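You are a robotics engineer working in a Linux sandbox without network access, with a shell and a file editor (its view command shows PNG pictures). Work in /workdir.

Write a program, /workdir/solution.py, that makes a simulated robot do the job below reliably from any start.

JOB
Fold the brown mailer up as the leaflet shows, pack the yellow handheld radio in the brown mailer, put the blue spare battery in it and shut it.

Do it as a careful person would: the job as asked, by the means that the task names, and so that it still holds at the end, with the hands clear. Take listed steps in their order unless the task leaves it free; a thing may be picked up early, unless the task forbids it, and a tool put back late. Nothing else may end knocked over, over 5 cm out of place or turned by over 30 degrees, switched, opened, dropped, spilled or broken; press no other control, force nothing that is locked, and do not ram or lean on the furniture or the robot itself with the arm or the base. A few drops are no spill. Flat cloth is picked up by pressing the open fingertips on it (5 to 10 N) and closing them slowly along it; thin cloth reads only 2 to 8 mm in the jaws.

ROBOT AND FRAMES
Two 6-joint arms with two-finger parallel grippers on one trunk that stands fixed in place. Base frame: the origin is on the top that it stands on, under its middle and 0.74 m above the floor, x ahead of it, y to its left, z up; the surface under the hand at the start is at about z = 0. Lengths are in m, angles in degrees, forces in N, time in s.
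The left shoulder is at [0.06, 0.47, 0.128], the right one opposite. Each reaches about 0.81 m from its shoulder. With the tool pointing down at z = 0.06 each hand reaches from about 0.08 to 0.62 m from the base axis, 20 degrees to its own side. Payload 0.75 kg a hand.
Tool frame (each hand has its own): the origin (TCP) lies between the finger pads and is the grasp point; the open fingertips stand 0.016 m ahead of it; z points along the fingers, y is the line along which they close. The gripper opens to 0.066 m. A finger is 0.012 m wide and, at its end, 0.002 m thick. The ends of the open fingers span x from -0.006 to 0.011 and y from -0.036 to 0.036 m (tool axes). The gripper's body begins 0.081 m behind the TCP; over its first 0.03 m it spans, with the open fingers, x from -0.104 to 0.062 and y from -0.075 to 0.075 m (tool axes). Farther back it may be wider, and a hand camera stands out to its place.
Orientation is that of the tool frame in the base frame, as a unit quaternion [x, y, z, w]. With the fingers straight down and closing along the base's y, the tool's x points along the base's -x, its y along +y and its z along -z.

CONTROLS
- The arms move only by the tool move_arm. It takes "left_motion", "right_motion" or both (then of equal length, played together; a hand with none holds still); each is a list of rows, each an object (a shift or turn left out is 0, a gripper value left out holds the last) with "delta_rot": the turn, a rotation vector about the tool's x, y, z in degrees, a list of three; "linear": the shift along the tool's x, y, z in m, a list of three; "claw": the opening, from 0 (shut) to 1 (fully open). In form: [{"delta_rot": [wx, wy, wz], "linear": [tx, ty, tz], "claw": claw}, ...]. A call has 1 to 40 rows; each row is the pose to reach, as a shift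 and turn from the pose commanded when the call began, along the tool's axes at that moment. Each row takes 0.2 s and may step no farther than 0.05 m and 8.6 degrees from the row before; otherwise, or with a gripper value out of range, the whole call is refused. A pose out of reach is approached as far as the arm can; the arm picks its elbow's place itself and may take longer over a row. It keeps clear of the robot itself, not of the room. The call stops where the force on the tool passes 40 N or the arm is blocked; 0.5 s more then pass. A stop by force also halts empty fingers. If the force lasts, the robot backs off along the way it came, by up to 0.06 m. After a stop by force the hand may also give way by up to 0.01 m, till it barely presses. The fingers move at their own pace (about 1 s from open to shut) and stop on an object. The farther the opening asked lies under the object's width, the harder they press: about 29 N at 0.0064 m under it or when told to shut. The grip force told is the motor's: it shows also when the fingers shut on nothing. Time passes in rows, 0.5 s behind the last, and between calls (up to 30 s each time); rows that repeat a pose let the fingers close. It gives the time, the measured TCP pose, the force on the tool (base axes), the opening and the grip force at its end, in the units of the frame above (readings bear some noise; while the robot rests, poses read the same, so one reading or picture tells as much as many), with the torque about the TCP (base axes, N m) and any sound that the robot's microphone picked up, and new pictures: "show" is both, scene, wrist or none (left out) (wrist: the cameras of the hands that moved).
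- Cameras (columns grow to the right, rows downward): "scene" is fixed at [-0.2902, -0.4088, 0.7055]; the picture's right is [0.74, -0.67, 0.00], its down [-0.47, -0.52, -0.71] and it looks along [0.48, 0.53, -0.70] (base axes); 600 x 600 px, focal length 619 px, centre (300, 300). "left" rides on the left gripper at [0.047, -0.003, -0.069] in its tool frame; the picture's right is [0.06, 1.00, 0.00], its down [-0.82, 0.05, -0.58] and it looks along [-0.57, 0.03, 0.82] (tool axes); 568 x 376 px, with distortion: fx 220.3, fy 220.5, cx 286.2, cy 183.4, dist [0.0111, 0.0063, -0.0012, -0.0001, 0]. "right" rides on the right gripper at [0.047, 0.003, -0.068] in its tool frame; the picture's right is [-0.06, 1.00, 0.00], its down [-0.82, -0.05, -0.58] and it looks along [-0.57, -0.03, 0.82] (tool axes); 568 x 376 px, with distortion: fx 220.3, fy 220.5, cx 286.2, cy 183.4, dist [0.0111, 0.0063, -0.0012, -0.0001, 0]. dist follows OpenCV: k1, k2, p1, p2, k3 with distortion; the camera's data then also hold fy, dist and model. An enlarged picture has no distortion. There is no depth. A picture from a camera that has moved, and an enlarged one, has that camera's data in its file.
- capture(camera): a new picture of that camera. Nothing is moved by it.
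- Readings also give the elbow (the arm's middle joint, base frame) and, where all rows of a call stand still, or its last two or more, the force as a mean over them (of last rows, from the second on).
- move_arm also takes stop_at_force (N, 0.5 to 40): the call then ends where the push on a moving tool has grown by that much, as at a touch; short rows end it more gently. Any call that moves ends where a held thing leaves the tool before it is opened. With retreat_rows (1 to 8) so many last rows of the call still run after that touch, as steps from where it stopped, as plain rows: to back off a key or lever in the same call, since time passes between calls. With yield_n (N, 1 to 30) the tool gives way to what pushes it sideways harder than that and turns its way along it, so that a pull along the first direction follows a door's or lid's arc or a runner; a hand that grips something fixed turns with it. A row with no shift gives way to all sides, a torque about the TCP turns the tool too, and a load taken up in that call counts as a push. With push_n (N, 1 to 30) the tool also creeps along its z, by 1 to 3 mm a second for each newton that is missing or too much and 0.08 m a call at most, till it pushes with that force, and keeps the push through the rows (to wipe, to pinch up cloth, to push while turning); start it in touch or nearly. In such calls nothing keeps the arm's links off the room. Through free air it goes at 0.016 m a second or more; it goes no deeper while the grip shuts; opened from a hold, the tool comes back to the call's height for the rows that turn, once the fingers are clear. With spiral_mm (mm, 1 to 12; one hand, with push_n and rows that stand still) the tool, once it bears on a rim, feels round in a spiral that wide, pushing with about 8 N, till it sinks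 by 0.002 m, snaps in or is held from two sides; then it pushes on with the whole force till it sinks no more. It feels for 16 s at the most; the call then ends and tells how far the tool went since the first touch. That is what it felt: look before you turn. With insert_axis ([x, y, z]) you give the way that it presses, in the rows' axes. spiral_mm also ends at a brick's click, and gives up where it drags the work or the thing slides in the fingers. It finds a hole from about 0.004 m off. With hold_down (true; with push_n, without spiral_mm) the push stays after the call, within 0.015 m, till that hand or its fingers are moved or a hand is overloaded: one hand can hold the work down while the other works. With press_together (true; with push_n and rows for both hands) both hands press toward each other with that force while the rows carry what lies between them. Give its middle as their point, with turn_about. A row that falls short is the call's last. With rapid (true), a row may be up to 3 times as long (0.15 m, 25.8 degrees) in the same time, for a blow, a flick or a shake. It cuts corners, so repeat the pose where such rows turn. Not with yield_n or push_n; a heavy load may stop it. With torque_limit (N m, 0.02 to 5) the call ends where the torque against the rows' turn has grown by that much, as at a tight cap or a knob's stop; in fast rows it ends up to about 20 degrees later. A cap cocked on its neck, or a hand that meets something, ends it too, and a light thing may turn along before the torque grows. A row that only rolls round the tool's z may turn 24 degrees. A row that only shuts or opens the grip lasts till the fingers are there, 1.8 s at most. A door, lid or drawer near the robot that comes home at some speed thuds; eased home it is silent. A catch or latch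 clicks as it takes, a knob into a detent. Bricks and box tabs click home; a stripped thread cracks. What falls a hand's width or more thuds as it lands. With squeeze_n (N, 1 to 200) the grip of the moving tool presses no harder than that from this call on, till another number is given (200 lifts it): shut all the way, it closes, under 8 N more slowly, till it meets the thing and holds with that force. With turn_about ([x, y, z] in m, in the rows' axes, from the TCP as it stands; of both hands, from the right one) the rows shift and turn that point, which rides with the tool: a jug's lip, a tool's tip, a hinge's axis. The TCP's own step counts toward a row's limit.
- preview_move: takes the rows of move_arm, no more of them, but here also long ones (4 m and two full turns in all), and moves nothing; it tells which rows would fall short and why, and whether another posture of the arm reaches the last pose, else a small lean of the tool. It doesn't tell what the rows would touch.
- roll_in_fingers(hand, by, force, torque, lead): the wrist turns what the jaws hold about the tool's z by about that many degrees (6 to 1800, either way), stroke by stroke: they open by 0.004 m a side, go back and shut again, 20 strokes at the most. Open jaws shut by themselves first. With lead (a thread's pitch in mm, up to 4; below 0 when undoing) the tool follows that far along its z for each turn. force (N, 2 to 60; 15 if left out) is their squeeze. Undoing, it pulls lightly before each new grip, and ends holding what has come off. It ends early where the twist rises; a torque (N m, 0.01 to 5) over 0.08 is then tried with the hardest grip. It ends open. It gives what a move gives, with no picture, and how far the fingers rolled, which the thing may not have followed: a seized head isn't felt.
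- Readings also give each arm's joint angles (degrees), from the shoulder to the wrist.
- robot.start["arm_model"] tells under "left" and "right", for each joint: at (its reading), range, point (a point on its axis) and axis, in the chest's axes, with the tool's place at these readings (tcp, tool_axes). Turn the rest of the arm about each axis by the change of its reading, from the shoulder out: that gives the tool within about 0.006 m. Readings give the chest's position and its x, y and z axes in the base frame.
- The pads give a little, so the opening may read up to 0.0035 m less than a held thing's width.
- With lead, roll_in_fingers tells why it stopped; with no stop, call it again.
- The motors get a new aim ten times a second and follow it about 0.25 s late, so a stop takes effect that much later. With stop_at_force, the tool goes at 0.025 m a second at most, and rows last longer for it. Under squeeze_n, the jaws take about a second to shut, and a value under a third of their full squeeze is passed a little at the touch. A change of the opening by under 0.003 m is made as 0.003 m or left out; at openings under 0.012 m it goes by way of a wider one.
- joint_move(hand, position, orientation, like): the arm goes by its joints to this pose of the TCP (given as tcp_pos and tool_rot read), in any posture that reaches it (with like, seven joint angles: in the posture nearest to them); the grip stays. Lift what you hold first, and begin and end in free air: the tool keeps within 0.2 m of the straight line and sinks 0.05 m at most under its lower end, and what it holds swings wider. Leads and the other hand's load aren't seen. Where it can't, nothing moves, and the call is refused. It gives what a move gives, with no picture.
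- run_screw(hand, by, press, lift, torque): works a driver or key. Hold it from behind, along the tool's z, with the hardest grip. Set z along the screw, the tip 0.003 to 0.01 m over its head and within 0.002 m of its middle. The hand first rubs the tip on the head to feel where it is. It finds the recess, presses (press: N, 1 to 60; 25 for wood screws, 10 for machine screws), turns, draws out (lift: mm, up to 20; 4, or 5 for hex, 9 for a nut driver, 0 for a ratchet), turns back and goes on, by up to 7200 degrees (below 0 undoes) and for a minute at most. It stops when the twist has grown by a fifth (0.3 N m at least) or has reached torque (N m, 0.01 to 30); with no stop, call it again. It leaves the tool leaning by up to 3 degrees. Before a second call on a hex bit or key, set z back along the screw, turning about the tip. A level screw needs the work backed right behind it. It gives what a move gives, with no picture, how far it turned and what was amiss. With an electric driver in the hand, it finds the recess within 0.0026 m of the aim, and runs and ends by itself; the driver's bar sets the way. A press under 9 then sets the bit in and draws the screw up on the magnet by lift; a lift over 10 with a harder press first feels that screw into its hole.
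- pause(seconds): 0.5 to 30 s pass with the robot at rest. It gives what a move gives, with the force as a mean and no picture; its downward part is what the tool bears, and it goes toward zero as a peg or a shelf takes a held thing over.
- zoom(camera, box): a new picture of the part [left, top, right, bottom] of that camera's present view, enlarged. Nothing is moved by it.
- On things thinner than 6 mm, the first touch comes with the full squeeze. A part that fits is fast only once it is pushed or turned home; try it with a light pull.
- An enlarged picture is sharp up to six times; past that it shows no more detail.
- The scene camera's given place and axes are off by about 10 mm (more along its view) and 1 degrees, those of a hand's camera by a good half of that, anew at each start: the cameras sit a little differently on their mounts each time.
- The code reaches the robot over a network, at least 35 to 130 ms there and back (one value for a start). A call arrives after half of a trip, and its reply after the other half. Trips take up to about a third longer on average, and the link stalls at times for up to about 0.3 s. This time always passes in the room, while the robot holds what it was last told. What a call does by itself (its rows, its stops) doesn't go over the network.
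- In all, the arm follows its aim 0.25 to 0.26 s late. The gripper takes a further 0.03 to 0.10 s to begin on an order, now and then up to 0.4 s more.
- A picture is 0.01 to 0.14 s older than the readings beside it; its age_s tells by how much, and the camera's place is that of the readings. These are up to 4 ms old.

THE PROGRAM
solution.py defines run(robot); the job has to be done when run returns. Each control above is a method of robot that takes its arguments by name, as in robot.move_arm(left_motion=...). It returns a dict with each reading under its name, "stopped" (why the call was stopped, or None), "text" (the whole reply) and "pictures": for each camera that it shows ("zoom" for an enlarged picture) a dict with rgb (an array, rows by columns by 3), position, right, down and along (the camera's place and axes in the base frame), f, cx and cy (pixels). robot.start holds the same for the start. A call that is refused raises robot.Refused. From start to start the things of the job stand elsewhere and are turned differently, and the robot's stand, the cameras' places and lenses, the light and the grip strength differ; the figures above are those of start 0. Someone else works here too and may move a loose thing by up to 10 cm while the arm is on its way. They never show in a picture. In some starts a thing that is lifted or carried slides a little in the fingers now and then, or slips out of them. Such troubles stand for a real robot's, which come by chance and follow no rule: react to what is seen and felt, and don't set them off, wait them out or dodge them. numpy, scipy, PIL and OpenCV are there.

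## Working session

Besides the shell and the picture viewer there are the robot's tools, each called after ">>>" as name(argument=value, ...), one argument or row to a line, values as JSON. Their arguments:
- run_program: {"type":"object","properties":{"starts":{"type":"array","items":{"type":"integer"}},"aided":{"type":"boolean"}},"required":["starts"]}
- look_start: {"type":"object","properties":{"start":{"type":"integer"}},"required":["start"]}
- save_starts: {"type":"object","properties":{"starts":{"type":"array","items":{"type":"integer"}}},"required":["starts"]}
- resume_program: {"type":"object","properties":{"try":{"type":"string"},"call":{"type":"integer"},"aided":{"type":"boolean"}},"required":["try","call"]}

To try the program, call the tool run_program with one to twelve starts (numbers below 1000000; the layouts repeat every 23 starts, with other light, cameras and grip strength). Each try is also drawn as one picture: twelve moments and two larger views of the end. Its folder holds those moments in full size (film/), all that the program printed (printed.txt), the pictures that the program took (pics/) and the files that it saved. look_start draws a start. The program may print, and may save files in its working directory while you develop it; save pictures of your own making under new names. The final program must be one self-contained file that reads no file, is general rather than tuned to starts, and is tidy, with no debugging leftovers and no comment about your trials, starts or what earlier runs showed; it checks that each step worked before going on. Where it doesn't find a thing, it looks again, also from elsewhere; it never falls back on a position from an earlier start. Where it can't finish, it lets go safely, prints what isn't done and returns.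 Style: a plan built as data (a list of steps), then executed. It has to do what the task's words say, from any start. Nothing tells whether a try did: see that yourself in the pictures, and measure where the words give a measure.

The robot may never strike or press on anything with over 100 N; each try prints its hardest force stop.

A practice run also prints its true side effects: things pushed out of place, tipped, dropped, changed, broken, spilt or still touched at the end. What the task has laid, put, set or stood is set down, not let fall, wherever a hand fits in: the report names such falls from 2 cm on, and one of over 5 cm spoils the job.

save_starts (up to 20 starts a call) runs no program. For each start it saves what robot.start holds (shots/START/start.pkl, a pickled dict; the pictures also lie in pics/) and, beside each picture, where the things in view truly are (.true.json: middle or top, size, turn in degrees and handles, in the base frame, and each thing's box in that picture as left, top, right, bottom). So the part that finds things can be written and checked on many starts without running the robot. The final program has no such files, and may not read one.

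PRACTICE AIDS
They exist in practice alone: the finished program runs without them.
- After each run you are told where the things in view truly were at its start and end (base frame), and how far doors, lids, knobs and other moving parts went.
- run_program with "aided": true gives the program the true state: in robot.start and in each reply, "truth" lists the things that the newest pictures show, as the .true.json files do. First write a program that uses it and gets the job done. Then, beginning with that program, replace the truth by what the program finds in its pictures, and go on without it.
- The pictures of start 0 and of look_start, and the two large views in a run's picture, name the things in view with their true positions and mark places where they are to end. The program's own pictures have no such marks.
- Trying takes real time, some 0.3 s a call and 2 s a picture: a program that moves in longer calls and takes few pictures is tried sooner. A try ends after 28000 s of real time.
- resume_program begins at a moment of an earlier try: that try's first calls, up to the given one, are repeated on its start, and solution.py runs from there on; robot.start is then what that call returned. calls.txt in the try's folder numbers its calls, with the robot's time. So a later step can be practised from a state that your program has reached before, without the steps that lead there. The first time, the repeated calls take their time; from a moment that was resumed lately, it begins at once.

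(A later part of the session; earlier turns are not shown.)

>>> run_program(
  starts=[0,21,18,3,2,8,9,11],
  aided=true,
)

```text
start 0: the program ran to its end; ended at 181 s after 108 calls; force stops 0; side effects: parcel front is still touched; picture: runs/053_start0/film.png
truly, at the start (base frame, m): brown mailer middle [0.138, 0.144, 0.002], turned -122.0 degrees; yellow handheld radio middle [0.186, -0.242, 0.021], turned -90.0 degrees; brown mailer inside top [0.142, 0.142, 0.003], turned -122.0 degrees; blue spare battery middle [0.086, -0.233, 0.019], turned -97.0 degrees; brown mailer left lid wing middle [0.338, 0.14, 0.002], turned to 0.0 degrees (shut 90.0, open 0.0); brown mailer left back ear middle [0.27, 0.192, 0.002], turned to 0.0 degrees (shut 90.0, open 0.0); mailer leaflet middle [0.554, 0.032, 0.133], turned -109.0 degrees; brown mailer lid middle [0.283, 0.052, 0.002], turned to -0.0 degrees (shut 90.0, open 0.0); brown mailer tuck flap middle [0.351, 0.009, 0.002], turned to -0.0 degrees (shut 90.0, open 0.0); brown mailer right lid wing middle [0.227, -0.035, 0.002], turned to 0.0 degrees (shut 90.0, open 0.0); brown mailer back wall middle [0.211, 0.098, 0.002], turned to -0.0 degrees (shut 90.0, open 0.0); brown mailer left wall top middle [0.224, 0.279, 0.002], turned to 0.0 degrees (shut 90.0, open 0.0); brown mailer left outer wall middle [0.205, 0.248, 0.002], turned to -0.0 degrees (shut 90.0, open 0.0); brown mailer left inner wall middle [0.243, 0.308, 0.002], turned to 0.0 degrees (shut 90.0, open 0.0); brown mailer right back ear middle [0.15, 0.005, 0.002], turned to 0.0 degrees (shut 90.0, open 0.0); black job board middle [0.131, -0.235, 0.012], turned -93.0 degrees
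truly, at the end (base frame, m): brown mailer middle [0.166, 0.181, 0.002], turned -105.0 degrees; yellow handheld radio middle [0.186, -0.242, 0.021], turned -90.0 degrees; brown mailer inside top [0.17, 0.18, 0.003], turned -105.0 degrees; blue spare battery middle [0.086, -0.233, 0.019], turned -97.0 degrees; brown mailer left front ear middle [0.142, 0.303, 0.033], turned to -1.0 degrees (shut 90.0, open 0.0); brown mailer front wall middle [0.112, 0.196, 0.034], turned to 87.3 degrees (shut 90.0, open 0.0); brown mailer left outer wall middle [0.199, 0.3, 0.002], turned to 0.0 degrees (shut 90.0, open 0.0); brown mailer left wall top middle [0.208, 0.335, 0.002], turned to 0.0 degrees (shut 90.0, open 0.0); brown mailer left back ear middle [0.257, 0.272, 0.031], turned to -0.9 degrees (shut 90.0, open 0.0); brown mailer back wall middle [0.227, 0.164, 0.033], turned to 73.1 degrees (shut 90.0, open 0.0); brown mailer left inner wall middle [0.218, 0.369, 0.002], turned to 0.0 degrees (shut 90.0, open 0.0); brown mailer right lid wing middle [0.254, 0.049, 0.086], turned to 0.0 degrees (shut 90.0, open 0.0); brown mailer right front ear middle [0.082, 0.089, 0.033], turned to -1.0 degrees (shut 90.0, open 0.0); brown mailer left lid wing middle [0.309, 0.249, 0.086], turned to 0.1 degrees (shut 90.0, open 0.0); brown mailer lid middle [0.282, 0.149, 0.086], turned to -47.5 degrees (shut 90.0, open 0.0); brown mailer right outer wall middle [0.133, 0.062, 0.002], turned to 0.0 degrees (shut 90.0, open 0.0)
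truly, parts that move: brown mailer left lid wing turns from 90 (shut) to 0 (open) degrees: 0 at the start, 0 to 0.1 on the way, 0.1 at the end; brown mailer left back ear turns from 90 (shut) to 0 (open) degrees: 0 at the start, -6.7 to 0.6 on the way, -0.9 at the end; brown mailer lid turns from 90 (shut) to 0 (open) degrees: -0 at the start, -96.2 to 81.5 on the way, -47.5 at the end; brown mailer tuck flap turns from 90 (shut) to 0 (open) degrees: -0 at the start, -0 to 11.1 on the way, 0.8 at the end; brown mailer right lid wing turns from 90 (shut) to 0 (open) degrees: 0 at the start, 0 to 0.1 on the way, 0 at the end; brown mailer back wall turns from 90 (shut) to 0 (open) degrees: -0 at the start, -0 to 139.3 on the way, 73.1 at the end; brown mailer left wall top turns from 90 (shut) to 0 (open) degrees: 0 at the start, 0 to 0.1 on the way, 0 at the end; brown mailer left outer wall turns from 90 (shut) to 0 (open) degrees: -0 at the start, -0 to 0.6 on the way, 0 at the end
LEFT 16

start 21: the program ran to its end; ended at 182 s after 109 calls; force stops 0; side effects: parcel front is still touched; picture: runs/053_start21/film.png
truly, at the start (base frame, m): brown mailer middle [0.154, 0.099, 0.002], turned -94.0 degrees; yellow handheld radio middle [0.199, -0.24, 0.021], turned -82.0 degrees; brown mailer inside top [0.158, 0.099, 0.003], turned -94.0 degrees; blue spare battery middle [0.098, -0.246, 0.019], turned -89.0 degrees; brown mailer lid middle [0.325, 0.087, 0.002], turned to -0.0 degrees (shut 90.0, open 0.0); brown mailer tuck flap middle [0.406, 0.082, 0.002], turned to -0.0 degrees (shut 90.0, open 0.0); brown mailer right lid wing middle [0.318, -0.016, 0.002], turned to 0.0 degrees (shut 90.0, open 0.0); brown mailer back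 wall middle [0.24, 0.093, 0.002], turned to -0.0 degrees (shut 90.0, open 0.0); brown mailer left lid wing middle [0.332, 0.19, 0.002], turned to 0.0 degrees (shut 90.0, open 0.0); brown mailer right back ear middle [0.231, -0.018, 0.002], turned to 0.0 degrees (shut 90.0, open 0.0); mailer leaflet middle [0.57, 0.116, 0.133], turned -99.0 degrees; brown mailer left back ear middle [0.246, 0.204, 0.002], turned to 0.0 degrees (shut 90.0, open 0.0); brown mailer right outer wall middle [0.145, -0.024, 0.002], turned to -0.0 degrees (shut 90.0, open 0.0); brown mailer left outer wall middle [0.162, 0.222, 0.002], turned to -0.0 degrees (shut 90.0, open 0.0); brown mailer right wall top middle [0.143, -0.06, 0.002], turned to 0.0 degrees (shut 90.0, open 0.0); brown mailer left wall top middle [0.165, 0.258, 0.002], turned to 0.0 degrees (shut 90.0, open 0.0)
truly, at the end (base frame, m): brown mailer middle [0.167, 0.187, 0.002], turned -105.0 degrees; yellow handheld radio middle [0.199, -0.24, 0.021], turned -82.0 degrees; brown mailer inside top [0.171, 0.186, 0.003], turned -105.0 degrees; blue spare battery middle [0.098, -0.246, 0.019], turned -89.0 degrees; brown mailer left front ear middle [0.141, 0.309, 0.033], turned to -1.0 degrees (shut 90.0, open 0.0); brown mailer front wall middle [0.113, 0.201, 0.034], turned to 87.8 degrees (shut 90.0, open 0.0); brown mailer left outer wall middle [0.198, 0.307, 0.002], turned to 0.0 degrees (shut 90.0, open 0.0); brown mailer left wall top middle [0.207, 0.342, 0.002], turned to 0.0 degrees (shut 90.0, open 0.0); brown mailer left back ear middle [0.257, 0.279, 0.031], turned to -1.0 degrees (shut 90.0, open 0.0); brown mailer back wall middle [0.229, 0.171, 0.033], turned to 72.2 degrees (shut 90.0, open 0.0); brown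 mailer left inner wall middle [0.216, 0.376, 0.002], turned to -0.0 degrees (shut 90.0, open 0.0); brown mailer right lid wing middle [0.258, 0.057, 0.086], turned to 0.1 degrees (shut 90.0, open 0.0); brown mailer right front ear middle [0.085, 0.094, 0.033], turned to -1.0 degrees (shut 90.0, open 0.0); brown mailer left lid wing middle [0.31, 0.257, 0.086], turned to 0.1 degrees (shut 90.0, open 0.0); brown mailer lid middle [0.284, 0.157, 0.086], turned to -47.1 degrees (shut 90.0, open 0.0); brown mailer right outer wall middle [0.136, 0.068, 0.002], turned to 0.0 degrees (shut 90.0, open 0.0)
truly, parts that move: brown mailer lid turns from 90 (shut) to 0 (open) degrees: -0 at the start, -95.2 to 82.2 on the way, -47.1 at the end; brown mailer tuck flap turns from 90 (shut) to 0 (open) degrees: -0 at the start, -0 to 11.6 on the way, 0.8 at the end; brown mailer right lid wing turns from 90 (shut) to 0 (open) degrees: 0 at the start, 0 to 0.2 on the way, 0.1 at the end; brown mailer back wall turns from 90 (shut) to 0 (open) degrees: -0 at the start, -0 to 137.9 on the way, 72.2 at the end; brown mailer left lid wing turns from 90 (shut) to 0 (open) degrees: 0 at the start, 0 to 0.2 on the way, 0.1 at the end; brown mailer right back ear turns from 90 (shut) to 0 (open) degrees: 0 at the start, -4.6 to 0.2 on the way, -1 at the end; brown mailer left back ear turns from 90 (shut) to 0 (open) degrees: 0 at the start, -4.6 to 0.4 on the way, -1 at the end; brown mailer right outer wall turns from 90 (shut) to 0 (open) degrees: -0 at the start, -0 to 0.4 on the way, 0 at the end
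LEFT 16

start 18: the program ran to its end; ended at 213 s after 137 calls; force stops 0; side effects: parcel front is still touched; picture: runs/053_start18/film.png
truly, at the start (base frame, m): brown mailer middle [0.105, 0.148, 0.002], turned -88.0 degrees; yellow handheld radio middle [0.232, -0.287, 0.021], turned -174.0 degrees; brown mailer inside top [0.109, 0.148, 0.003], turned -88.0 degrees; blue spare battery middle [0.229, -0.187, 0.019], turned 179.0 degrees; brown mailer tuck flap middle [0.358, 0.157, 0.002], turned to -0.0 degrees (shut 90.0, open 0.0); brown mailer lid middle [0.277, 0.154, 0.002], turned to -0.0 degrees (shut 90.0, open 0.0); brown mailer right lid wing middle [0.281, 0.051, 0.002], turned to 0.0 degrees (shut 90.0, open 0.0); brown mailer back wall middle [0.192, 0.151, 0.002], turned to -0.0 degrees (shut 90.0, open 0.0); brown mailer left lid wing middle [0.273, 0.258, 0.002], turned to 0.0 degrees (shut 90.0, open 0.0); brown mailer right back ear middle [0.195, 0.04, 0.002], turned to 0.0 degrees (shut 90.0, open 0.0); black job board middle [0.232, -0.232, 0.012], turned -177.0 degrees; brown mailer left back ear middle [0.186, 0.262, 0.002], turned to 0.0 degrees (shut 90.0, open 0.0); mailer leaflet middle [0.592, 0.076, 0.133], turned -87.0 degrees; brown mailer right outer wall middle [0.11, 0.024, 0.002], turned to -0.0 degrees (shut 90.0, open 0.0); brown mailer right wall top middle [0.112, -0.011, 0.002], turned to 0.0 degrees (shut 90.0, open 0.0); brown mailer right inner wall middle [0.113, -0.047, 0.002], turned to 0.0 degrees (shut 90.0, open 0.0)
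truly, at the end (base frame, m): brown mailer middle [0.152, 0.178, 0.002], turned -106.0 degrees; yellow handheld radio middle [0.232, -0.287, 0.021], turned -174.0 degrees; brown mailer inside top [0.156, 0.177, 0.003], turned -106.0 degrees; blue spare battery middle [0.229, -0.187, 0.019], turned 179.0 degrees; brown mailer left front ear middle [0.13, 0.301, 0.033], turned to -1.0 degrees (shut 90.0, open 0.0); brown mailer front wall middle [0.099, 0.194, 0.034], turned to 87.3 degrees (shut 90.0, open 0.0); brown mailer left outer wall middle [0.187, 0.296, 0.002], turned to 0.0 degrees (shut 90.0, open 0.0); brown mailer left wall top middle [0.197, 0.331, 0.002], turned to 0.0 degrees (shut 90.0, open 0.0); brown mailer left back ear middle [0.245, 0.267, 0.031], turned to -1.0 degrees (shut 90.0, open 0.0); brown mailer back wall middle [0.213, 0.16, 0.033], turned to 72.3 degrees (shut 90.0, open 0.0); brown mailer left inner wall middle [0.207, 0.365, 0.002], turned to -0.0 degrees (shut 90.0, open 0.0); brown mailer right lid wing middle [0.239, 0.044, 0.086], turned to 0.1 degrees (shut 90.0, open 0.0); brown mailer right front ear middle [0.067, 0.087, 0.033], turned to -1.0 degrees (shut 90.0, open 0.0); brown mailer left lid wing middle [0.298, 0.243, 0.086], turned to 0.2 degrees (shut 90.0, open 0.0); brown mailer lid middle [0.268, 0.144, 0.086], turned to -46.8 degrees (shut 90.0, open 0.0); brown mailer right outer wall middle [0.117, 0.06, 0.002], turned to 0.0 degrees (shut 90.0, open 0.0)
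truly, parts that move: brown mailer tuck flap turns from 90 (shut) to 0 (open) degrees: -0 at the start, -0 to 9.2 on the way, 1.1 at the end; brown mailer lid turns from 90 (shut) to 0 (open) degrees: -0 at the start, -94.8 to 77.9 on the way, -46.8 at the end; brown mailer right lid wing turns from 90 (shut) to 0 (open) degrees: 0 at the start, 0 to 0.2 on the way, 0.1 at the end; brown mailer back wall turns from 90 (shut) to 0 (open) degrees: -0 at the start, -0 to 138.1 on the way, 72.3 at the end; brown mailer left lid wing turns from 90 (shut) to 0 (open) degrees: 0 at the start, 0 to 0.2 on the way, 0.2 at the end; brown mailer right back ear turns from 90 (shut) to 0 (open) degrees: 0 at the start, -4.9 to 0.3 on the way, -1 at the end; brown mailer left back ear turns from 90 (shut) to 0 (open) degrees: 0 at the start, -4.9 to 0.2 on the way, -1 at the end; brown mailer right outer wall turns from 90 (shut) to 0 (open) degrees: -0 at the start, -0 to 1.3 on the way, 0 at the end
Trouble with the step 'raise the front wall': the front wall still lies flat.
LEFT 16

start 3: the program ran to its end; ended at 245 s after 172 calls; force stops 4, the hardest at 51 N; side effects: parcel is still touched; picture: runs/053_start3/film.png
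truly, at the start (base frame, m): brown mailer middle [0.157, 0.154, 0.002], turned -70.0 degrees; yellow handheld radio middle [0.177, -0.247, 0.021], turned -83.0 degrees; brown mailer inside top [0.161, 0.156, 0.003], turned -70.0 degrees; blue spare battery middle [0.076, -0.25, 0.019], turned -90.0 degrees; mailer leaflet middle [0.549, 0.151, 0.133], turned -81.0 degrees; brown mailer right lid wing middle [0.354, 0.116, 0.002], turned to 0.0 degrees (shut 90.0, open 0.0); brown mailer tuck flap middle [0.395, 0.241, 0.002], turned to -0.0 degrees (shut 90.0, open 0.0); brown mailer lid middle [0.319, 0.213, 0.002], turned to -0.0 degrees (shut 90.0, open 0.0); brown mailer right inner wall middle [0.224, -0.029, 0.002], turned to 0.0 degrees (shut 90.0, open 0.0); brown mailer right wall top middle [0.212, 0.005, 0.002], turned to 0.0 degrees (shut 90.0, open 0.0); brown mailer right back ear middle [0.275, 0.079, 0.002], turned to 0.0 degrees (shut 90.0, open 0.0); brown mailer back wall middle [0.239, 0.184, 0.002], turned to -0.0 degrees (shut 90.0, open 0.0); brown mailer right outer wall middle [0.2, 0.038, 0.002], turned to -0.0 degrees (shut 90.0, open 0.0); brown mailer left lid wing middle [0.283, 0.31, 0.002], turned to 0.0 degrees (shut 90.0, open 0.0); brown mailer right front ear middle [0.115, 0.021, 0.002], turned to -0.0 degrees (shut 90.0, open 0.0); black job board middle [0.121, -0.247, 0.012], turned -86.0 degrees
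truly, at the end (base frame, m): brown mailer middle [0.163, 0.085, 0.002], turned -33.0 degrees; yellow handheld radio middle [0.177, -0.247, 0.021], turned -83.0 degrees; brown mailer inside top [0.165, 0.089, 0.003], turned -33.0 degrees; blue spare battery middle [0.076, -0.25, 0.019], turned -90.0 degrees; brown mailer left back ear middle [0.116, 0.217, 0.002], turned to 0.5 degrees (shut 90.0, open 0.0); brown mailer back wall middle [0.21, 0.158, 0.002], turned to 0.0 degrees (shut 90.0, open 0.0); brown mailer left lid wing middle [0.17, 0.286, 0.002], turned to 0.4 degrees (shut 90.0, open 0.0); brown mailer left outer wall middle [0.06, 0.153, 0.002], turned to 0.0 degrees (shut 90.0, open 0.0); brown mailer front wall middle [0.116, 0.013, 0.002], turned to 0.1 degrees (shut 90.0, open 0.0); brown mailer lid middle [0.256, 0.229, 0.002], turned to 0.0 degrees (shut 90.0, open 0.0); brown mailer left wall top middle [0.029, 0.172, 0.002], turned to -0.0 degrees (shut 90.0, open 0.0); brown mailer right back ear middle [0.303, 0.096, 0.002], turned to 0.3 degrees (shut 90.0, open 0.0); brown mailer right outer wall middle [0.267, 0.018, 0.002], turned to 0.0 degrees (shut 90.0, open 0.0); brown mailer left inner wall middle [0.0, 0.191, 0.002], turned to -0.0 degrees (shut 90.0, open 0.0); brown mailer right front ear middle [0.21, -0.046, 0.002], turned to 0.2 degrees (shut 90.0, open 0.0); brown mailer left front ear middle [0.024, 0.075, 0.002], turned to 0.4 degrees (shut 90.0, open 0.0)
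truly, parts that move: brown mailer right lid wing turns from 90 (shut) to 0 (open) degrees: 0 at the start, 0 to 0.4 on the way, 0.4 at the end; brown mailer tuck flap turns from 90 (shut) to 0 (open) degrees: -0 at the start, -0 to 0.2 on the way, 0.2 at the end; brown mailer lid turns from 90 (shut) to 0 (open) degrees: -0 at the start, -0 to 0.1 on the way, 0 at the end; brown mailer right inner wall turns from 90 (shut) to 0 (open) degrees: 0 at the start, 0 to 0 on the way, 0 at the end; brown mailer right wall top turns from 90 (shut) to 0 (open) degrees: 0 at the start, 0 to 0 on the way, 0 at the end; brown mailer right back ear turns from 90 (shut) to 0 (open) degrees: 0 at the start, -0.1 to 0.3 on the way, 0.3 at the end; brown mailer back wall turns from 90 (shut) to 0 (open) degrees: -0 at the start, -0 to -0 on the way, 0 at the end; brown mailer right outer wall turns from 90 (shut) to 0 (open) degrees: -0 at the start, -0 to 0.1 on the way, 0 at the end
Trouble with the step 'lay the blank ready': a move was stopped: stopped in row 4 (left hand): the force on the tool passed its limit at 40 N (the readings are from after the stop); the commanded pose is now the measured one.
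Trouble with the step 'lay the blank ready': joint_move was refused: it found no way there; nothing moved.
Trouble with the step 'lay the blank ready': it is not seen to have worked.
Trouble with the step 'raise the front wall': a move was stopped: stopped in row 8 (left hand): the force on the tool passed its limit at 40 N (the readings are from after the stop); the commanded pose is now the measured one.
Trouble with the step 'raise the front wall': a move was stopped: stopped in row 6 (left hand): the force on the tool passed its limit at 44 N (the readings are from after the stop); the commanded pose is now the measured one.
Trouble with the step 'raise the front wall': a move was stopped: stopped in row 6 (left hand): the force on the tool passed its limit at 51 N (the readings are from after the stop); the commanded pose is now the measured one.
Trouble with the step 'raise the front wall': the left hand did not get the front; its fingers stand 0 mm apart.
LEFT 19

start 2: the program ran to its end; ended at 177 s after 109 calls; force stops 0; side effects: parcel front is still touched; picture: runs/053_start2/film.png
truly, at the start (base frame, m): brown mailer middle [0.159, 0.119, 0.002], turned -57.0 degrees; yellow handheld radio middle [0.16, -0.244, 0.021], turned -79.0 degrees; brown mailer inside top [0.162, 0.121, 0.003], turned -57.0 degrees; blue spare battery middle [0.06, -0.254, 0.019], turned -86.0 degrees; brown mailer right back ear middle [0.291, 0.071, 0.002], turned to 0.0 degrees (shut 90.0, open 0.0); brown mailer right lid wing middle [0.359, 0.125, 0.002], turned to 0.0 degrees (shut 90.0, open 0.0); brown mailer right outer wall middle [0.226, 0.015, 0.002], turned to -0.0 degrees (shut 90.0, open 0.0); brown mailer back wall middle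 [0.231, 0.166, 0.002], turned to -0.0 degrees (shut 90.0, open 0.0); brown mailer right wall top middle [0.245, -0.015, 0.002], turned to 0.0 degrees (shut 90.0, open 0.0); brown mailer lid middle [0.303, 0.212, 0.002], turned to -0.0 degrees (shut 90.0, open 0.0); brown mailer right inner wall middle [0.265, -0.045, 0.002], turned to 0.0 degrees (shut 90.0, open 0.0); mailer leaflet middle [0.562, 0.004, 0.133], turned -104.0 degrees; brown mailer tuck flap middle [0.371, 0.256, 0.002], turned to -0.0 degrees (shut 90.0, open 0.0); brown mailer right front ear middle [0.148, -0.021, 0.002], turned to -0.0 degrees (shut 90.0, open 0.0); brown mailer left lid wing middle [0.246, 0.299, 0.002], turned to 0.0 degrees (shut 90.0, open 0.0); brown mailer left back ear middle [0.17, 0.258, 0.002], turned to 0.0 degrees (shut 90.0, open 0.0)
truly, at the end (base frame, m): brown mailer middle [0.153, 0.187, 0.002], turned -104.0 degrees; yellow handheld radio middle [0.16, -0.244, 0.021], turned -79.0 degrees; brown mailer inside top [0.157, 0.186, 0.003], turned -104.0 degrees; blue spare battery middle [0.06, -0.254, 0.019], turned -86.0 degrees; brown mailer front wall middle [0.099, 0.2, 0.034], turned to 87.8 degrees (shut 90.0, open 0.0); brown mailer left front ear middle [0.126, 0.308, 0.033], turned to -1.0 degrees (shut 90.0, open 0.0); brown mailer left outer wall middle [0.182, 0.307, 0.002], turned to 0.0 degrees (shut 90.0, open 0.0); brown mailer back wall middle [0.215, 0.172, 0.033], turned to 72.5 degrees (shut 90.0, open 0.0); brown mailer left back ear middle [0.241, 0.28, 0.031], turned to -1.0 degrees (shut 90.0, open 0.0); brown mailer right lid wing middle [0.245, 0.058, 0.086], turned to 0.2 degrees (shut 90.0, open 0.0); brown mailer right front ear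 middle [0.072, 0.092, 0.033], turned to -1.0 degrees (shut 90.0, open 0.0); brown mailer left lid wing middle [0.295, 0.258, 0.086], turned to 0.1 degrees (shut 90.0, open 0.0); brown mailer lid middle [0.27, 0.158, 0.086], turned to -47.0 degrees (shut 90.0, open 0.0); brown mailer right outer wall middle [0.123, 0.067, 0.002], turned to 0.0 degrees (shut 90.0, open 0.0); brown mailer right back ear middle [0.188, 0.064, 0.031], turned to -1.0 degrees (shut 90.0, open 0.0); brown mailer right wall top middle [0.114, 0.032, 0.002], turned to -0.0 degrees (shut 90.0, open 0.0)
truly, parts that move: brown mailer right back ear turns from 90 (shut) to 0 (open) degrees: 0 at the start, -5.5 to 0.4 on the way, -1 at the end; brown mailer right lid wing turns from 90 (shut) to 0 (open) degrees: 0 at the start, 0 to 0.2 on the way, 0.2 at the end; brown mailer right outer wall turns from 90 (shut) to 0 (open) degrees: -0 at the start, -0 to 0.3 on the way, 0 at the end; brown mailer back wall turns from 90 (shut) to 0 (open) degrees: -0 at the start, -0 to 138.5 on the way, 72.5 at the end; brown mailer right wall top turns from 90 (shut) to 0 (open) degrees: 0 at the start, 0 to 0 on the way, -0 at the end; brown mailer lid turns from 90 (shut) to 0 (open) degrees: -0 at the start, -95.3 to 82.8 on the way, -47 at the end; brown mailer right inner wall turns from 90 (shut) to 0 (open) degrees: 0 at the start, 0 to 0 on the way, -0 at the end; brown mailer tuck flap turns from 90 (shut) to 0 (open) degrees: -0 at the start, -0 to 11.3 on the way, 0.9 at the end
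LEFT 16

start 8: the program ran to its end; ended at 266 s after 182 calls; force stops 0; side effects: parcel front is still touched; picture: runs/053_start8/film.png
truly, at the start (base frame, m): brown mailer middle [0.142, 0.056, 0.002], turned -75.0 degrees; yellow handheld radio middle [0.213, -0.263, 0.021], turned -81.0 degrees; brown mailer inside top [0.146, 0.058, 0.003], turned -75.0 degrees; blue spare battery middle [0.112, -0.27, 0.019], turned -88.0 degrees; duster middle [0.352, 0.551, 0.018], its own corners [[0.282, 0.526, 0.001], [0.23, 0.578, 0.007], [0.5, 0.556, 0.001], [0.378, 0.436, 0.001]], 28% lying open; black job board middle [0.157, -0.265, 0.012], turned -84.0 degrees; brown mailer left lid wing middle [0.28, 0.202, 0.002], turned to 0.0 degrees (shut 90.0, open 0.0); brown mailer right inner wall middle [0.193, -0.131, 0.002], turned to 0.0 degrees (shut 90.0, open 0.0); brown mailer tuck flap middle [0.385, 0.123, 0.002], turned to -0.0 degrees (shut 90.0, open 0.0); brown mailer left back ear middle [0.194, 0.186, 0.002], turned to 0.0 degrees (shut 90.0, open 0.0); brown mailer right wall top middle [0.184, -0.097, 0.002], turned to 0.0 degrees (shut 90.0, open 0.0)
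truly, at the end (base frame, m): brown mailer middle [0.156, 0.183, 0.002], turned -107.0 degrees; yellow handheld radio middle [0.213, -0.263, 0.021], turned -81.0 degrees; brown mailer inside top [0.159, 0.182, 0.003], turned -107.0 degrees; blue spare battery middle [0.112, -0.27, 0.019], turned -88.0 degrees; brown mailer left front ear middle [0.134, 0.306, 0.033], turned to -1.0 degrees (shut 90.0, open 0.0); brown mailer front wall middle [0.102, 0.199, 0.034], turned to 87.4 degrees (shut 90.0, open 0.0); brown mailer left outer wall middle [0.191, 0.302, 0.002], turned to 0.0 degrees (shut 90.0, open 0.0); brown mailer left wall top middle [0.201, 0.336, 0.002], turned to 0.0 degrees (shut 90.0, open 0.0); brown mailer left back ear middle [0.248, 0.272, 0.031], turned to -0.9 degrees (shut 90.0, open 0.0); brown mailer back wall middle [0.216, 0.165, 0.033], turned to 73.1 degrees (shut 90.0, open 0.0); brown mailer right lid wing middle [0.241, 0.05, 0.086], turned to 0.3 degrees (shut 90.0, open 0.0); brown mailer left inner wall middle [0.211, 0.37, 0.002], turned to -0.0 degrees (shut 90.0, open 0.0); brown mailer right front ear middle [0.07, 0.093, 0.033], turned to -1.0 degrees (shut 90.0, open 0.0); brown mailer left lid wing middle [0.3, 0.248, 0.086], turned to 0.1 degrees (shut 90.0, open 0.0); brown mailer lid middle [0.271, 0.149, 0.086], turned to -48.0 degrees (shut 90.0, open 0.0); brown mailer right outer wall middle [0.12, 0.065, 0.002], turned to 0.0 degrees (shut 90.0, open 0.0)
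truly, parts that move: brown mailer left lid wing turns from 90 (shut) to 0 (open) degrees: 0 at the start, 0 to 0.1 on the way, 0.1 at the end; brown mailer right inner wall turns from 90 (shut) to 0 (open) degrees: 0 at the start, 0 to 0.1 on the way, 0.1 at the end; brown mailer tuck flap turns from 90 (shut) to 0 (open) degrees: -0 at the start, -0.1 to 11.3 on the way, 0.9 at the end; brown mailer left back ear turns from 90 (shut) to 0 (open) degrees: 0 at the start, -6.7 to 1.2 on the way, -0.9 at the end; brown mailer right wall top turns from 90 (shut) to 0 (open) degrees: 0 at the start, 0 to 0.1 on the way, 0 at the end; brown mailer left inner wall turns from 90 (shut) to 0 (open) degrees: 0 at the start, 0 to 0.1 on the way, -0 at the end; brown mailer left wall top turns from 90 (shut) to 0 (open) degrees: 0 at the start, 0 to 0.2 on the way, 0 at the end; brown mailer left outer wall turns from 90 (shut) to 0 (open) degrees: -0 at the start, -0 to 0.2 on the way, 0 at the end
Trouble with the step 'lay the blank ready': it is not seen to have worked.
Trouble with the step 'raise the front wall': the front wall still lies flat.
Trouble with the step 'raise the front wall': the front wall still lies flat.
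LEFT 16

start 9: the program ran to its end; ended at 240 s after 145 calls; force stops 0; side effects: none; picture: runs/053_start9/film.png
truly, at the start (base frame, m): brown mailer middle [0.084, 0.143, 0.002], turned -90.0 degrees; yellow handheld radio middle [0.135, -0.225, 0.021], turned -89.0 degrees; brown mailer inside top [0.088, 0.143, 0.003], turned -90.0 degrees; blue spare battery middle [0.034, -0.218, 0.019], turned -96.0 degrees; brown mailer tuck flap middle [0.337, 0.141, 0.002], turned to -0.0 degrees (shut 90.0, open 0.0); brown mailer lid middle [0.256, 0.142, 0.002], turned to -0.0 degrees (shut 90.0, open 0.0); brown mailer right lid wing middle [0.255, 0.038, 0.002], turned to 0.0 degrees (shut 90.0, open 0.0); mailer leaflet middle [0.554, 0.054, 0.133], turned -106.0 degrees; brown mailer left lid wing middle [0.256, 0.245, 0.002], turned to 0.0 degrees (shut 90.0, open 0.0); brown mailer back wall middle [0.171, 0.142, 0.002], turned to -0.0 degrees (shut 90.0, open 0.0); brown mailer right back ear middle [0.169, 0.031, 0.002], turned to 0.0 degrees (shut 90.0, open 0.0); brown mailer left back ear middle [0.17, 0.253, 0.002], turned to 0.0 degrees (shut 90.0, open 0.0); brown mailer right outer wall middle [0.083, 0.019, 0.002], turned to -0.0 degrees (shut 90.0, open 0.0); brown mailer right wall top middle [0.083, -0.017, 0.002], turned to 0.0 degrees (shut 90.0, open 0.0); black job board middle [0.079, -0.22, 0.012], turned -92.0 degrees; brown mailer left outer wall middle [0.085, 0.266, 0.002], turned to -0.0 degrees (shut 90.0, open 0.0)
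truly, at the end (base frame, m): brown mailer middle [0.084, 0.143, 0.002], turned -90.0 degrees; yellow handheld radio middle [0.135, -0.225, 0.021], turned -89.0 degrees; brown mailer inside top [0.088, 0.143, 0.003], turned -90.0 degrees; blue spare battery middle [0.034, -0.218, 0.019], turned -96.0 degrees; brown mailer right outer wall middle [0.083, 0.019, 0.002], turned to -0.0 degrees (shut 90.0, open 0.0); brown mailer right wall top middle [0.083, -0.017, 0.002], turned to 0.0 degrees (shut 90.0, open 0.0); brown mailer right inner wall middle [0.083, -0.052, 0.002], turned to 0.0 degrees (shut 90.0, open 0.0); brown mailer right back ear middle [0.169, 0.031, 0.002], turned to 0.0 degrees (shut 90.0, open 0.0); brown mailer right front ear middle [-0.002, 0.032, 0.002], turned to -0.0 degrees (shut 90.0, open 0.0); brown mailer back wall middle [0.171, 0.142, 0.002], turned to -0.0 degrees (shut 90.0, open 0.0); brown mailer front wall middle [-0.002, 0.143, 0.002], turned to 0.0 degrees (shut 90.0, open 0.0); brown mailer right lid wing middle [0.255, 0.038, 0.002], turned to 0.0 degrees (shut 90.0, open 0.0); brown mailer lid middle [0.256, 0.142, 0.002], turned to -0.0 degrees (shut 90.0, open 0.0); brown mailer left outer wall middle [0.085, 0.266, 0.002], turned to -0.0 degrees (shut 90.0, open 0.0); brown mailer left back ear middle [0.17, 0.253, 0.002], turned to 0.0 degrees (shut 90.0, open 0.0); brown mailer left front ear middle [0.0, 0.254, 0.002], turned to -0.0 degrees (shut 90.0, open 0.0)
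truly, parts that move: brown mailer tuck flap turns from 90 (shut) to 0 (open) degrees: -0 at the start, -0 to -0 on the way, -0 at the end; brown mailer lid turns from 90 (shut) to 0 (open) degrees: -0 at the start, -0 to -0 on the way, -0 at the end; brown mailer right lid wing turns from 90 (shut) to 0 (open) degrees: 0 at the start, 0 to 0 on the way, 0 at the end; brown mailer left lid wing turns from 90 (shut) to 0 (open) degrees: 0 at the start, 0 to 0 on the way, 0 at the end; brown mailer back wall turns from 90 (shut) to 0 (open) degrees: -0 at the start, -0 to -0 on the way, -0 at the end; brown mailer right back ear turns from 90 (shut) to 0 (open) degrees: 0 at the start, 0 to 0 on the way, 0 at the end; brown mailer left back ear turns from 90 (shut) to 0 (open) degrees: 0 at the start, 0 to 0 on the way, 0 at the end; brown mailer right outer wall turns from 90 (shut) to 0 (open) degrees: -0 at the start, -0 to -0 on the way, -0 at the end
Trouble with the step 'find the blank': joint_move was refused: it found no way there; nothing moved.
Trouble with the step 'find the blank': joint_move was refused: it found no way there; nothing moved.
Trouble with the step 'find the blank': joint_move was refused: it found no way there; nothing moved.
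Trouble with the step 'find the blank': joint_move was refused: it found no way there; nothing moved.
LEFT 21

start 11: the program ran to its end; ended at 178 s after 108 calls; force stops 0; side effects: parcel front is still touched; picture: runs/053_start11/film.png
truly, at the start (base frame, m): brown mailer middle [0.159, 0.108, 0.002], turned -122.0 degrees; yellow handheld radio middle [0.197, -0.249, 0.021], turned -85.0 degrees; brown mailer inside top [0.162, 0.106, 0.003], turned -122.0 degrees; blue spare battery middle [0.096, -0.249, 0.019], turned -92.0 degrees; brown mailer left lid wing middle [0.359, 0.105, 0.002], turned to 0.0 degrees (shut 90.0, open 0.0); brown mailer lid middle [0.304, 0.018, 0.002], turned to -0.0 degrees (shut 90.0, open 0.0); brown mailer left back ear middle [0.29, 0.158, 0.002], turned to 0.0 degrees (shut 90.0, open 0.0); brown mailer tuck flap middle [0.373, -0.025, 0.002], turned to -0.0 degrees (shut 90.0, open 0.0); brown mailer back wall middle [0.232, 0.062, 0.002], turned to -0.0 degrees (shut 90.0, open 0.0); brown mailer right lid wing middle [0.25, -0.07, 0.002], turned to 0.0 degrees (shut 90.0, open 0.0); mailer leaflet middle [0.578, 0.13, 0.133], turned -89.0 degrees; brown mailer left outer wall middle [0.224, 0.213, 0.002], turned to -0.0 degrees (shut 90.0, open 0.0); brown mailer right back ear middle [0.172, -0.031, 0.002], turned to 0.0 degrees (shut 90.0, open 0.0); brown mailer left wall top middle [0.243, 0.243, 0.002], turned to 0.0 degrees (shut 90.0, open 0.0); brown mailer left inner wall middle [0.262, 0.273, 0.002], turned to 0.0 degrees (shut 90.0, open 0.0); black job board middle [0.141, -0.248, 0.012], turned -88.0 degrees
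truly, at the end (base frame, m): brown mailer middle [0.161, 0.187, 0.002], turned -106.0 degrees; yellow handheld radio middle [0.197, -0.249, 0.021], turned -85.0 degrees; brown mailer inside top [0.165, 0.185, 0.003], turned -106.0 degrees; blue spare battery middle [0.096, -0.249, 0.019], turned -92.0 degrees; brown mailer front wall middle [0.108, 0.201, 0.034], turned to 87.5 degrees (shut 90.0, open 0.0); brown mailer left front ear middle [0.137, 0.309, 0.033], turned to -1.0 degrees (shut 90.0, open 0.0); brown mailer left outer wall middle [0.194, 0.306, 0.002], turned to 0.0 degrees (shut 90.0, open 0.0); brown mailer left wall top middle [0.204, 0.34, 0.002], turned to 0.1 degrees (shut 90.0, open 0.0); brown mailer back wall middle [0.223, 0.169, 0.033], turned to 72.3 degrees (shut 90.0, open 0.0); brown mailer left back ear middle [0.252, 0.277, 0.031], turned to -1.0 degrees (shut 90.0, open 0.0); brown mailer left inner wall middle [0.213, 0.374, 0.002], turned to 0.0 degrees (shut 90.0, open 0.0); brown mailer right lid wing middle [0.25, 0.054, 0.086], turned to 0.1 degrees (shut 90.0, open 0.0); brown mailer right front ear middle [0.077, 0.094, 0.033], turned to -1.0 degrees (shut 90.0, open 0.0); brown mailer left lid wing middle [0.305, 0.254, 0.086], turned to 0.1 degrees (shut 90.0, open 0.0); brown mailer lid middle [0.278, 0.154, 0.086], turned to -46.8 degrees (shut 90.0, open 0.0); brown mailer right outer wall middle [0.128, 0.068, 0.002], turned to 0.0 degrees (shut 90.0, open 0.0)
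truly, parts that move: brown mailer left lid wing turns from 90 (shut) to 0 (open) degrees: 0 at the start, 0 to 0.1 on the way, 0.1 at the end; brown mailer lid turns from 90 (shut) to 0 (open) degrees: -0 at the start, -94.6 to 81 on the way, -46.8 at the end; brown mailer left back ear turns from 90 (shut) to 0 (open) degrees: 0 at the start, -5.2 to 0.5 on the way, -1 at the end; brown mailer tuck flap turns from 90 (shut) to 0 (open) degrees: -0 at the start, -0 to 9.4 on the way, 0.8 at the end; brown mailer back wall turns from 90 (shut) to 0 (open) degrees: -0 at the start, -0 to 138.3 on the way, 72.3 at the end; brown mailer right lid wing turns from 90 (shut) to 0 (open) degrees: 0 at the start, 0 to 0.1 on the way, 0.1 at the end; brown mailer left outer wall turns from 90 (shut) to 0 (open) degrees: -0 at the start, -0 to 0.4 on the way, 0 at the end; brown mailer right back ear turns from 90 (shut) to 0 (open) degrees: 0 at the start, -5.2 to 0.3 on the way, -1 at the end
LEFT 16
```

```bash
cd /workdir; awk '/^== 0 /,/^== 3 /' runs/053_start3/log.txt | cut -c1-190 | grep -v 'withdraw\|retire' | head -48; echo; head -12 runs/053_start9/log.txt | cut -c1-200; grep -n '##\|!!' runs/053_start9/log.txt | head -5 | cut -c1-250; tail -3 runs/053_start9/calls.txt
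```

```text
== 0 find the blank call 0 t 0 > 
4 calibrate l[68,58,217]e[0,-1,-2]F[0,3,-1]w66 > bat[76,-250,19,-90,0] mai[157,154,2,20,0] rad[177,-247,21,-83,0]
6 calibrate l[73,97,142]e[2,-2,1]F[2,-3,2]w66 > 
8 calibrate l[68,86,127]e[0,0,1]F[2,-2,1]w66 > 
10 calibrate l[32,99,89]e[0,0,0]F[1,3,-1]w66 > 
12 calibrate l[182,87,81]e[-1,-1,0]F[-4,3,0]w66 > 
14 calibrate l[17,110,70]e[1,-1,0]F[1,-2,2]w66 > 
16 calibrate l[185,176,204]e[-1,0,0]F[-3,2,-2]w66 > 
17 calibrate r[14,-91,223]e[-1,-1,4]F[-5,-8,-3]w66 > 
19 calibrate r[-5,-114,138]e[1,0,-3]F[5,6,1]w66 > 
21 calibrate r[0,-100,124]e[1,0,-3]F[3,4,0]w66 > 
23 calibrate r[-35,-85,93]e[1,0,4]F[-4,-8,-1]w66 > 
25 calibrate r[86,-171,86]e[-1,0,4]F[-8,-4,0]w66 > 
27 calibrate r[-60,-84,74]e[-3,0,3]F[-1,-4,1]w66 > 
29 calibrate r[-76,-537,204]e[0,0,0]F[-2,0,-1]w66 > 
calib [156. 152.  20.] 467:517/320:410/294:381/213:270/160:232/250:367/219:345/301:390/272:407/204:276/125:231/284:388/232:359 [-1.6, -0.6, 0.5, 4.4, 0.1, -0.9] [0.5, -0.0, -0.1, -1.1, 0.1, 
== 1 lay the blank ready call 29 t 54 > 
30 approach<drag~ l[84,100,19]e[-1,-1,3]F[0,-1,2]w0 r[86,-105,20]e[2,-1,6]F[-4,-4,0]w0 > 
33 drag l[84,101,4]e[-1,1,1]F[-2,2,20]w0 r[87,-100,8]e[2,0,5]F[-7,-10,14]w0 > 
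   !! 34 ['stopped in row 4 (left hand): the force on the tool passed its limit at 40 N (the readings are from after the stop); the commanded pose is now the mea']
34 drag l[-32,130,5]e[-117,30,1]F[5,0,1]w0 r[129,14,11]e[44,114,8]F[1,-6,0]w0 > mai[158,149,2,12,0]
## Trouble with the step 'lay the blank ready': a move was stopped: stopped in row 4 (left hand): the force on the tool passed its limit at 40 N (the readings are from after the stop); the c
41 recover~ l[-69,70,237]e[0,1,1]F[3,1,3]w66 r[84,-103,232]e[-1,-1,-3]F[-2,6,2]w66 > 
44 LOOK recover [155. 145. -42.]->[152. 152. -44.] front=5 back=41 lid=-56 30:375/17:378/25:519 OUTLINE+15110 > 
48 LOOK placed [152. 152. -44.]->[158. 181. -70.] front=-1 back=59 lid=-100 15:397/32:421/56:560 OUTLINE+35701 > 
49 approach<drag~ l[82,99,16]e[-3,-1,1]F[1,0,2]w0 r[86,-101,16]e[-3,1,1]F[3,-2,2]w0 > 
   !! 50 ["right hand out of reach, approached as far as the arm can: row 1 (row 1: the arm would meet the robot's body; short by 0.005 m and 1.0 degrees)"]
   !! 53 ["right hand out of reach, approached as far as the arm can: row 3 (row 3: the arm would meet the robot's body; short by 0.012 m and 1.0 degrees)"]
53 drag l[86,100,5]e[1,0,2]F[-1,-1,15]w0 r[84,-96,9]e[-1,4,6]F[1,1,3]w0 > 
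## Trouble with the step 'lay the blank ready': joint_move was refused: it found no way there; nothing moved.
60 recover~ l[-91,30,236]e[2,2,1]F[3,0,3]w66 r[157,-65,233]e[1,-2,-2]F[-3,2,1]w66 > 
63 LOOK recover [158. 181. -70.]->[203. 195. -97.] front=9 back=7 lid=-14 46:355/23:376/52:519 OUTLINE+36934 > 
67 LOOK placed [203. 195. -97.]->[202. 198. -98.] front=7 back=-1 lid=-10 50:515/39:404/61:517 OUTLINE+1560 > 
68 approach<drag~ l[85,100,19]e[1,0,3]F[0,0,2]w0 r[87,-98,16]e[-3,1,1]F[5,1,1]w0 > 
71 drag l[85,100,6]e[0,0,2]F[-2,0,14]w0 r[87,-101,8]e[2,-1,5]F[7,0,11]w0 > 
72 drag l[88,92,5]e[3,-8,2]F[6,-5,8]w0 r[75,-104,8]e[-10,-4,5]F[-6,6,7]w0 > mai[156,111,2,46,0]
73 leave<drag l[77,106,69]e[-2,-1,-5]F[0,-1,-2]w0 r[109,-114,63]e[-4,-2,-5]F[-3,4,-1]w0 > 
77 LOOK placed [153. 147. -46.]->[164. 174. -62.] front=5 back=12 lid=-20 80:504/40:434/64:518 OUTLINE+31715 > 
## Trouble with the step 'lay the blank ready': it is not seen to have worked.
84 recover~ l[-88,42,237]e[0,1,2]F[-1,1,1]w66 r[142,-82,234]e[2,-1,-1]F[2,0,-1]w66 > 
87 LOOK recover [164. 174. -62.]->[165. 174. -61.] front=8 back=1 lid=-9 27:369/32:374/62:515 OUTLINE+1321 > 
91 LOOK placed [165. 174. -61.]->[164. 174. -62.] front=5 back=9 lid=-16 73:516/41:419/63:517 OUTLINE+619 > 
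92 approach<drag~ l[87,99,19]e[3,-1,3]F[1,1,1]w0 r[92,-99,20]e[3,3,5]F[4,-2,1]w0 > 
95 drag l[83,101,5]e[-2,1,2]F[0,-1,15]w0 r[83,-99,8]e[-2,1,4]F[9,-6,18]w0 > mai[157,114,2,46,0]
96 drag l[88,97,5]e[3,-3,2]F[8,-4,7]w0 r[67,-102,8]e[-18,-2,5]F[-6,3,9]w0 > mai[161,100,2,56,0]
97 leave<drag l[78,107,69]e[-2,2,-4]F[-1,-1,-2]w0 r[120,-115,62]e[-2,-1,-6]F[-3,4,-2]w0 > mai[162,96,2,57,0]
101 LOOK placed [154. 155. -48.]->[156. 161. -51.] front=6 back=11 lid=-19 68:517/58:428/58:517 OUTLINE+2383 > 
== 2 raise the front wall call 101 t 146 > 

== 0 find the blank call 0 t 0 > 
4 calibrate l[42,80,219]e[-1,0,0]F[-1,2,-2]w66 > bat[34,-218,19,-96,0] mai[84,143,2,0,0] rad[135,-225,21,-89,0]
6 calibrate l[43,96,142]e[0,0,1]F[2,-3,1]w66 > 
8 calibrate l[42,80,128]e[0,0,1]F[1,-2,2]w66 > 
10 calibrate l[4,79,89]e[0,1,0]F[2,3,-1]w66 > 
12 calibrate l[150,120,81]e[0,0,0]F[-4,1,0]w66 > 
14 calibrate l[-13,86,70]e[2,0,-1]F[2,2,0]w66 > 
16 calibrate l[188,241,204]e[1,1,0]F[-3,0,-3]w66 > 
17 calibrate r[46,-80,220]e[0,-1,1]F[-1,-7,-3]w66 > 
19 calibrate r[44,-110,139]e[3,0,-1]F[1,7,1]w66 > 
21 calibrate r[40,-94,126]e[2,-1,-1]F[1,1,0]w66 > 
23 calibrate r[1,-92,91]e[1,0,2]F[0,-9,-1]w66 > 
14:   !! 27 ["right hand out of reach, approached as far as the arm can: row 8 (row 8: the arm would meet the robot's body; short by 0.008 m and 2.0 degrees)"]
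16:## Trouble with the step 'find the blank': joint_move was refused: it found no way there; nothing moved.
36:   !! 65 ["right hand out of reach, approached as far as the arm can: row 8 (row 8: the arm would meet the robot's body; short by 0.009 m and 2.0 degrees)"]
38:## Trouble with the step 'find the blank': joint_move was refused: it found no way there; nothing moved.
58:   !! 103 ["right hand out of reach, approached as far as the arm can: row 8 (row 8: the arm would meet the robot's body; short by 0.009 m and 2.0 degrees)"]
139 236.9 s move_arm
140 237.0 s capture
141 239.8 s move_arm
```

```bash
cd /workdir && for s in 0 21 18 2 8 11; do echo "== $s"; grep 'crack\| drag \|placed' runs/053_start$s/log.txt | grep -v approach | cut -c1-150; done
```

```text
== 0
33 drag l[85,101,4]e[0,1,0]F[1,0,10]w0 r[85,-99,7]e[0,1,4]F[5,-9,16]w0 > mai[139,148,2,-33,0]
34 drag l[82,103,4]e[-3,3,0]F[-9,1,11]w0 r[84,-97,8]e[-1,3,4]F[2,-1,12]w0 > mai[156,150,2,-40,0]
39 LOOK placed [155. 147. -41.]->[152. 149. -40.] front=1 back=-0 lid=1 337:496/328:417/415:517 > 
44 crack<scoop_front l[-119,24,1]e[0,2,1]F[-19,6,11]w66 r[37,-4,4]e[1,1,0]F[6,-1,15]w0 > 
45 crack<scoop_front l[-99,24,42]e[7,2,1]F[-1,-1,-2]w66 > front=7
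69 crack<lift_lid r[281,-25,2]e[0,0,1]F[11,-8,10]w66 l[36,38,5]e[-2,0,0]F[-6,-1,17]w7 > 
70 crack<lift_lid r[277,-26,39]e[1,-1,-6]F[7,-1,-2]w66 > back=4 lid=6 tuck=2
== 21
33 drag l[85,101,4]e[0,1,1]F[1,-1,12]w0 r[85,-101,6]e[0,-1,3]F[-1,-7,14]w0 > mai[154,101,2,-4,0]
34 drag l[81,105,4]e[-4,5,1]F[-9,3,13]w0 r[100,-92,5]e[15,8,2]F[8,-5,13]w0 > mai[163,133,2,-29,0]
39 LOOK placed [158. 140. -37.]->[157. 132. -31.] front=-2 back=-1 lid=2 298:492/303:398/383:517 > 
45 crack<scoop_front l[-120,25,1]e[-1,3,0]F[-17,4,9]w66 r[37,-5,3]e[1,0,-1]F[5,-5,16]w0 > mai[162,135,2,-30,0]
46 crack<scoop_front l[-98,27,39]e[9,5,-2]F[1,0,-3]w66 > mai[165,134,2,-32,0] front=8
70 crack<lift_lid r[282,-26,2]e[1,-1,1]F[11,-3,11]w66 l[38,39,5]e[-1,0,0]F[-1,0,14]w5 > 
71 crack<lift_lid r[276,-28,38]e[0,-3,-8]F[7,-3,-2]w66 > back=4 mai[158,150,2,-42,0] lid=6 tuck=2
== 18
34 drag l[84,101,5]e[-1,1,1]F[0,3,18]w0 r[86,-102,7]e[1,-2,3]F[-3,-9,13]w0 > 
35 drag l[82,105,4]e[-3,5,1]F[-9,4,12]w0 r[97,-93,7]e[12,7,3]F[2,5,8]w0 > mai[146,143,2,-33,0]
40 LOOK placed [158. 142. -38.]->[155. 141. -34.] front=-0 back=-0 lid=1 334:494/360:445/347:517 > 
47 crack<scoop_front l[-122,24,1]e[-3,2,0]F[-18,5,15]w66 r[53,-2,4]e[17,3,0]F[6,-6,16]w0 > 
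48 crack<scoop_front l[-115,24,35]e[-8,2,-5]F[-13,1,-2]w66 > back=8 mai[146,144,9,-34,8] front=8
72 crack<scoop_front l[-121,21,1]e[-2,-1,0]F[-17,4,7]w66 r[38,-5,4]e[2,0,0]F[7,-9,18]w0 > 
73 crack<scoop_front l[-98,24,42]e[9,2,1]F[-1,0,-2]w66 > mai[149,141,2,-35,0] front=9
98 crack<lift_lid r[288,-26,1]e[6,-1,1]F[12,-11,13]w66 l[35,37,5]e[-1,-3,0]F[-1,-2,11]w7 > 
99 crack<lift_lid r[269,-27,39]e[-7,-2,-6]F[4,-1,-3]w66 > back=5 mai[146,147,2,-42,0] lid=6 tuck=2
== 2
32 drag l[85,103,4]e[0,3,0]F[1,1,10]w0 r[87,-100,7]e[2,0,3]F[-6,-6,14]w0 > 
33 drag l[82,107,4]e[-3,7,0]F[-5,4,9]w0 r[94,-89,7]e[9,11,4]F[1,5,8]w0 > mai[149,141,2,-27,0]
38 LOOK placed [160. 145. -39.]->[155. 134. -28.] front=0 back=-1 lid=0 324:483/334:427/393:517 > 
45 crack<scoop_front l[-118,25,0]e[1,3,-1]F[-16,5,0]w66 r[39,-5,4]e[3,0,0]F[7,-6,17]w0 > mai[150,140,2,-28,0]
46 crack<scoop_front l[-96,24,43]e[11,2,2]F[0,0,-2]w66 > front=9
70 crack<lift_lid r[283,-27,1]e[2,-2,0]F[12,-9,11]w66 l[34,38,4]e[-2,0,0]F[-5,0,16]w7 > 
71 crack<lift_lid r[278,-28,38]e[2,-3,-7]F[9,-2,-2]w66 > back=4 lid=6 tuck=2
== 8
33 drag l[86,100,4]e[1,0,1]F[1,0,5]w0 r[86,-99,7]e[1,1,4]F[-4,-8,16]w0 > mai[143,60,2,16,0]
34 drag l[83,101,3]e[-2,1,-1]F[-6,0,1]w0 r[99,-89,8]e[14,11,4]F[8,-4,13]w0 > mai[137,135,2,-22,0]
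39 LOOK placed [159. 140. -37.]->[144. 123. -21.] front=-0 back=-1 lid=1 363:497/301:399/302:517 OUTLINE+30032 > 
53 LOOK placed [144. 123. -21.]->[144. 123. -21.] front=-0 back=-1 lid=1 354:483/330:443/304:517 > 
57 drag l[87,100,4]e[2,0,1]F[0,1,15]w0 r[85,-101,7]e[0,-1,4]F[1,-5,12]w0 > 
58 drag l[83,105,4]e[-2,5,1]F[-9,3,12]w0 r[97,-95,7]e[12,5,4]F[8,-4,12]w0 > mai[153,141,2,-34,0]
63 LOOK placed [158. 141. -38.]->[154. 141. -36.] front=0 back=-1 lid=1 354:505/318:399/315:517 > 
70 crack<scoop_front l[-127,24,1]e[-8,2,0]F[-26,6,24]w66 r[37,-4,5]e[1,1,0]F[7,-5,15]w0 > 
71 crack<scoop_front l[-102,25,40]e[5,3,-1]F[-1,0,-3]w66 > 
94 crack<scoop_front l[-117,23,1]e[2,1,1]F[-14,2,5]w66 r[37,-4,5]e[1,1,0]F[7,-3,16]w0 > mai[155,138,2,-36,0]
95 crack<scoop_front l[-99,24,43]e[7,2,2]F[-1,-1,-2]w66 > front=4
118 crack<scoop_front l[-116,24,1]e[3,2,-1]F[-14,3,5]w66 r[36,-5,5]e[0,0,0]F[4,0,14]w0 > mai[158,134,2,-37,0]
119 crack<scoop_front l[-105,24,38]e[1,2,-3]F[-5,1,-4]w66 > front=39
143 crack<lift_lid r[281,-25,1]e[0,0,0]F[11,-2,10]w66 l[38,40,5]e[-1,0,0]F[-5,1,20]w7 > 
144 crack<lift_lid r[277,-27,41]e[1,-2,-4]F[9,-1,-1]w66 > back=4 lid=7 tuck=2
== 11
33 drag l[85,100,5]e[0,0,1]F[0,0,15]w0 r[85,-100,7]e[0,0,4]F[4,-10,18]w0 > mai[159,111,2,-32,0]
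34 drag l[87,101,5]e[2,1,1]F[4,0,7]w0 r[94,-95,7]e[9,5,4]F[9,-8,15]w0 > mai[159,144,2,-38,0]
39 LOOK placed [159. 141. -40.]->[159. 141. -39.] front=0 back=-0 lid=0 329:496/349:434/367:517 > 
44 crack<scoop_front l[-120,23,1]e[-2,1,0]F[-18,4,9]w66 r[37,-5,5]e[1,0,0]F[7,-6,17]w0 > 
45 crack<scoop_front l[-99,24,41]e[7,2,0]F[0,0,-3]w66 > mai[159,146,2,-39,0] front=7
69 crack<lift_lid r[286,-25,1]e[4,0,0]F[12,-2,14]w66 l[37,40,5]e[-1,0,0]F[-2,-1,17]w7 > 
70 crack<lift_lid r[275,-27,39]e[-2,-2,-7]F[7,-2,-2]w66 > back=4 lid=6 tuck=2
```

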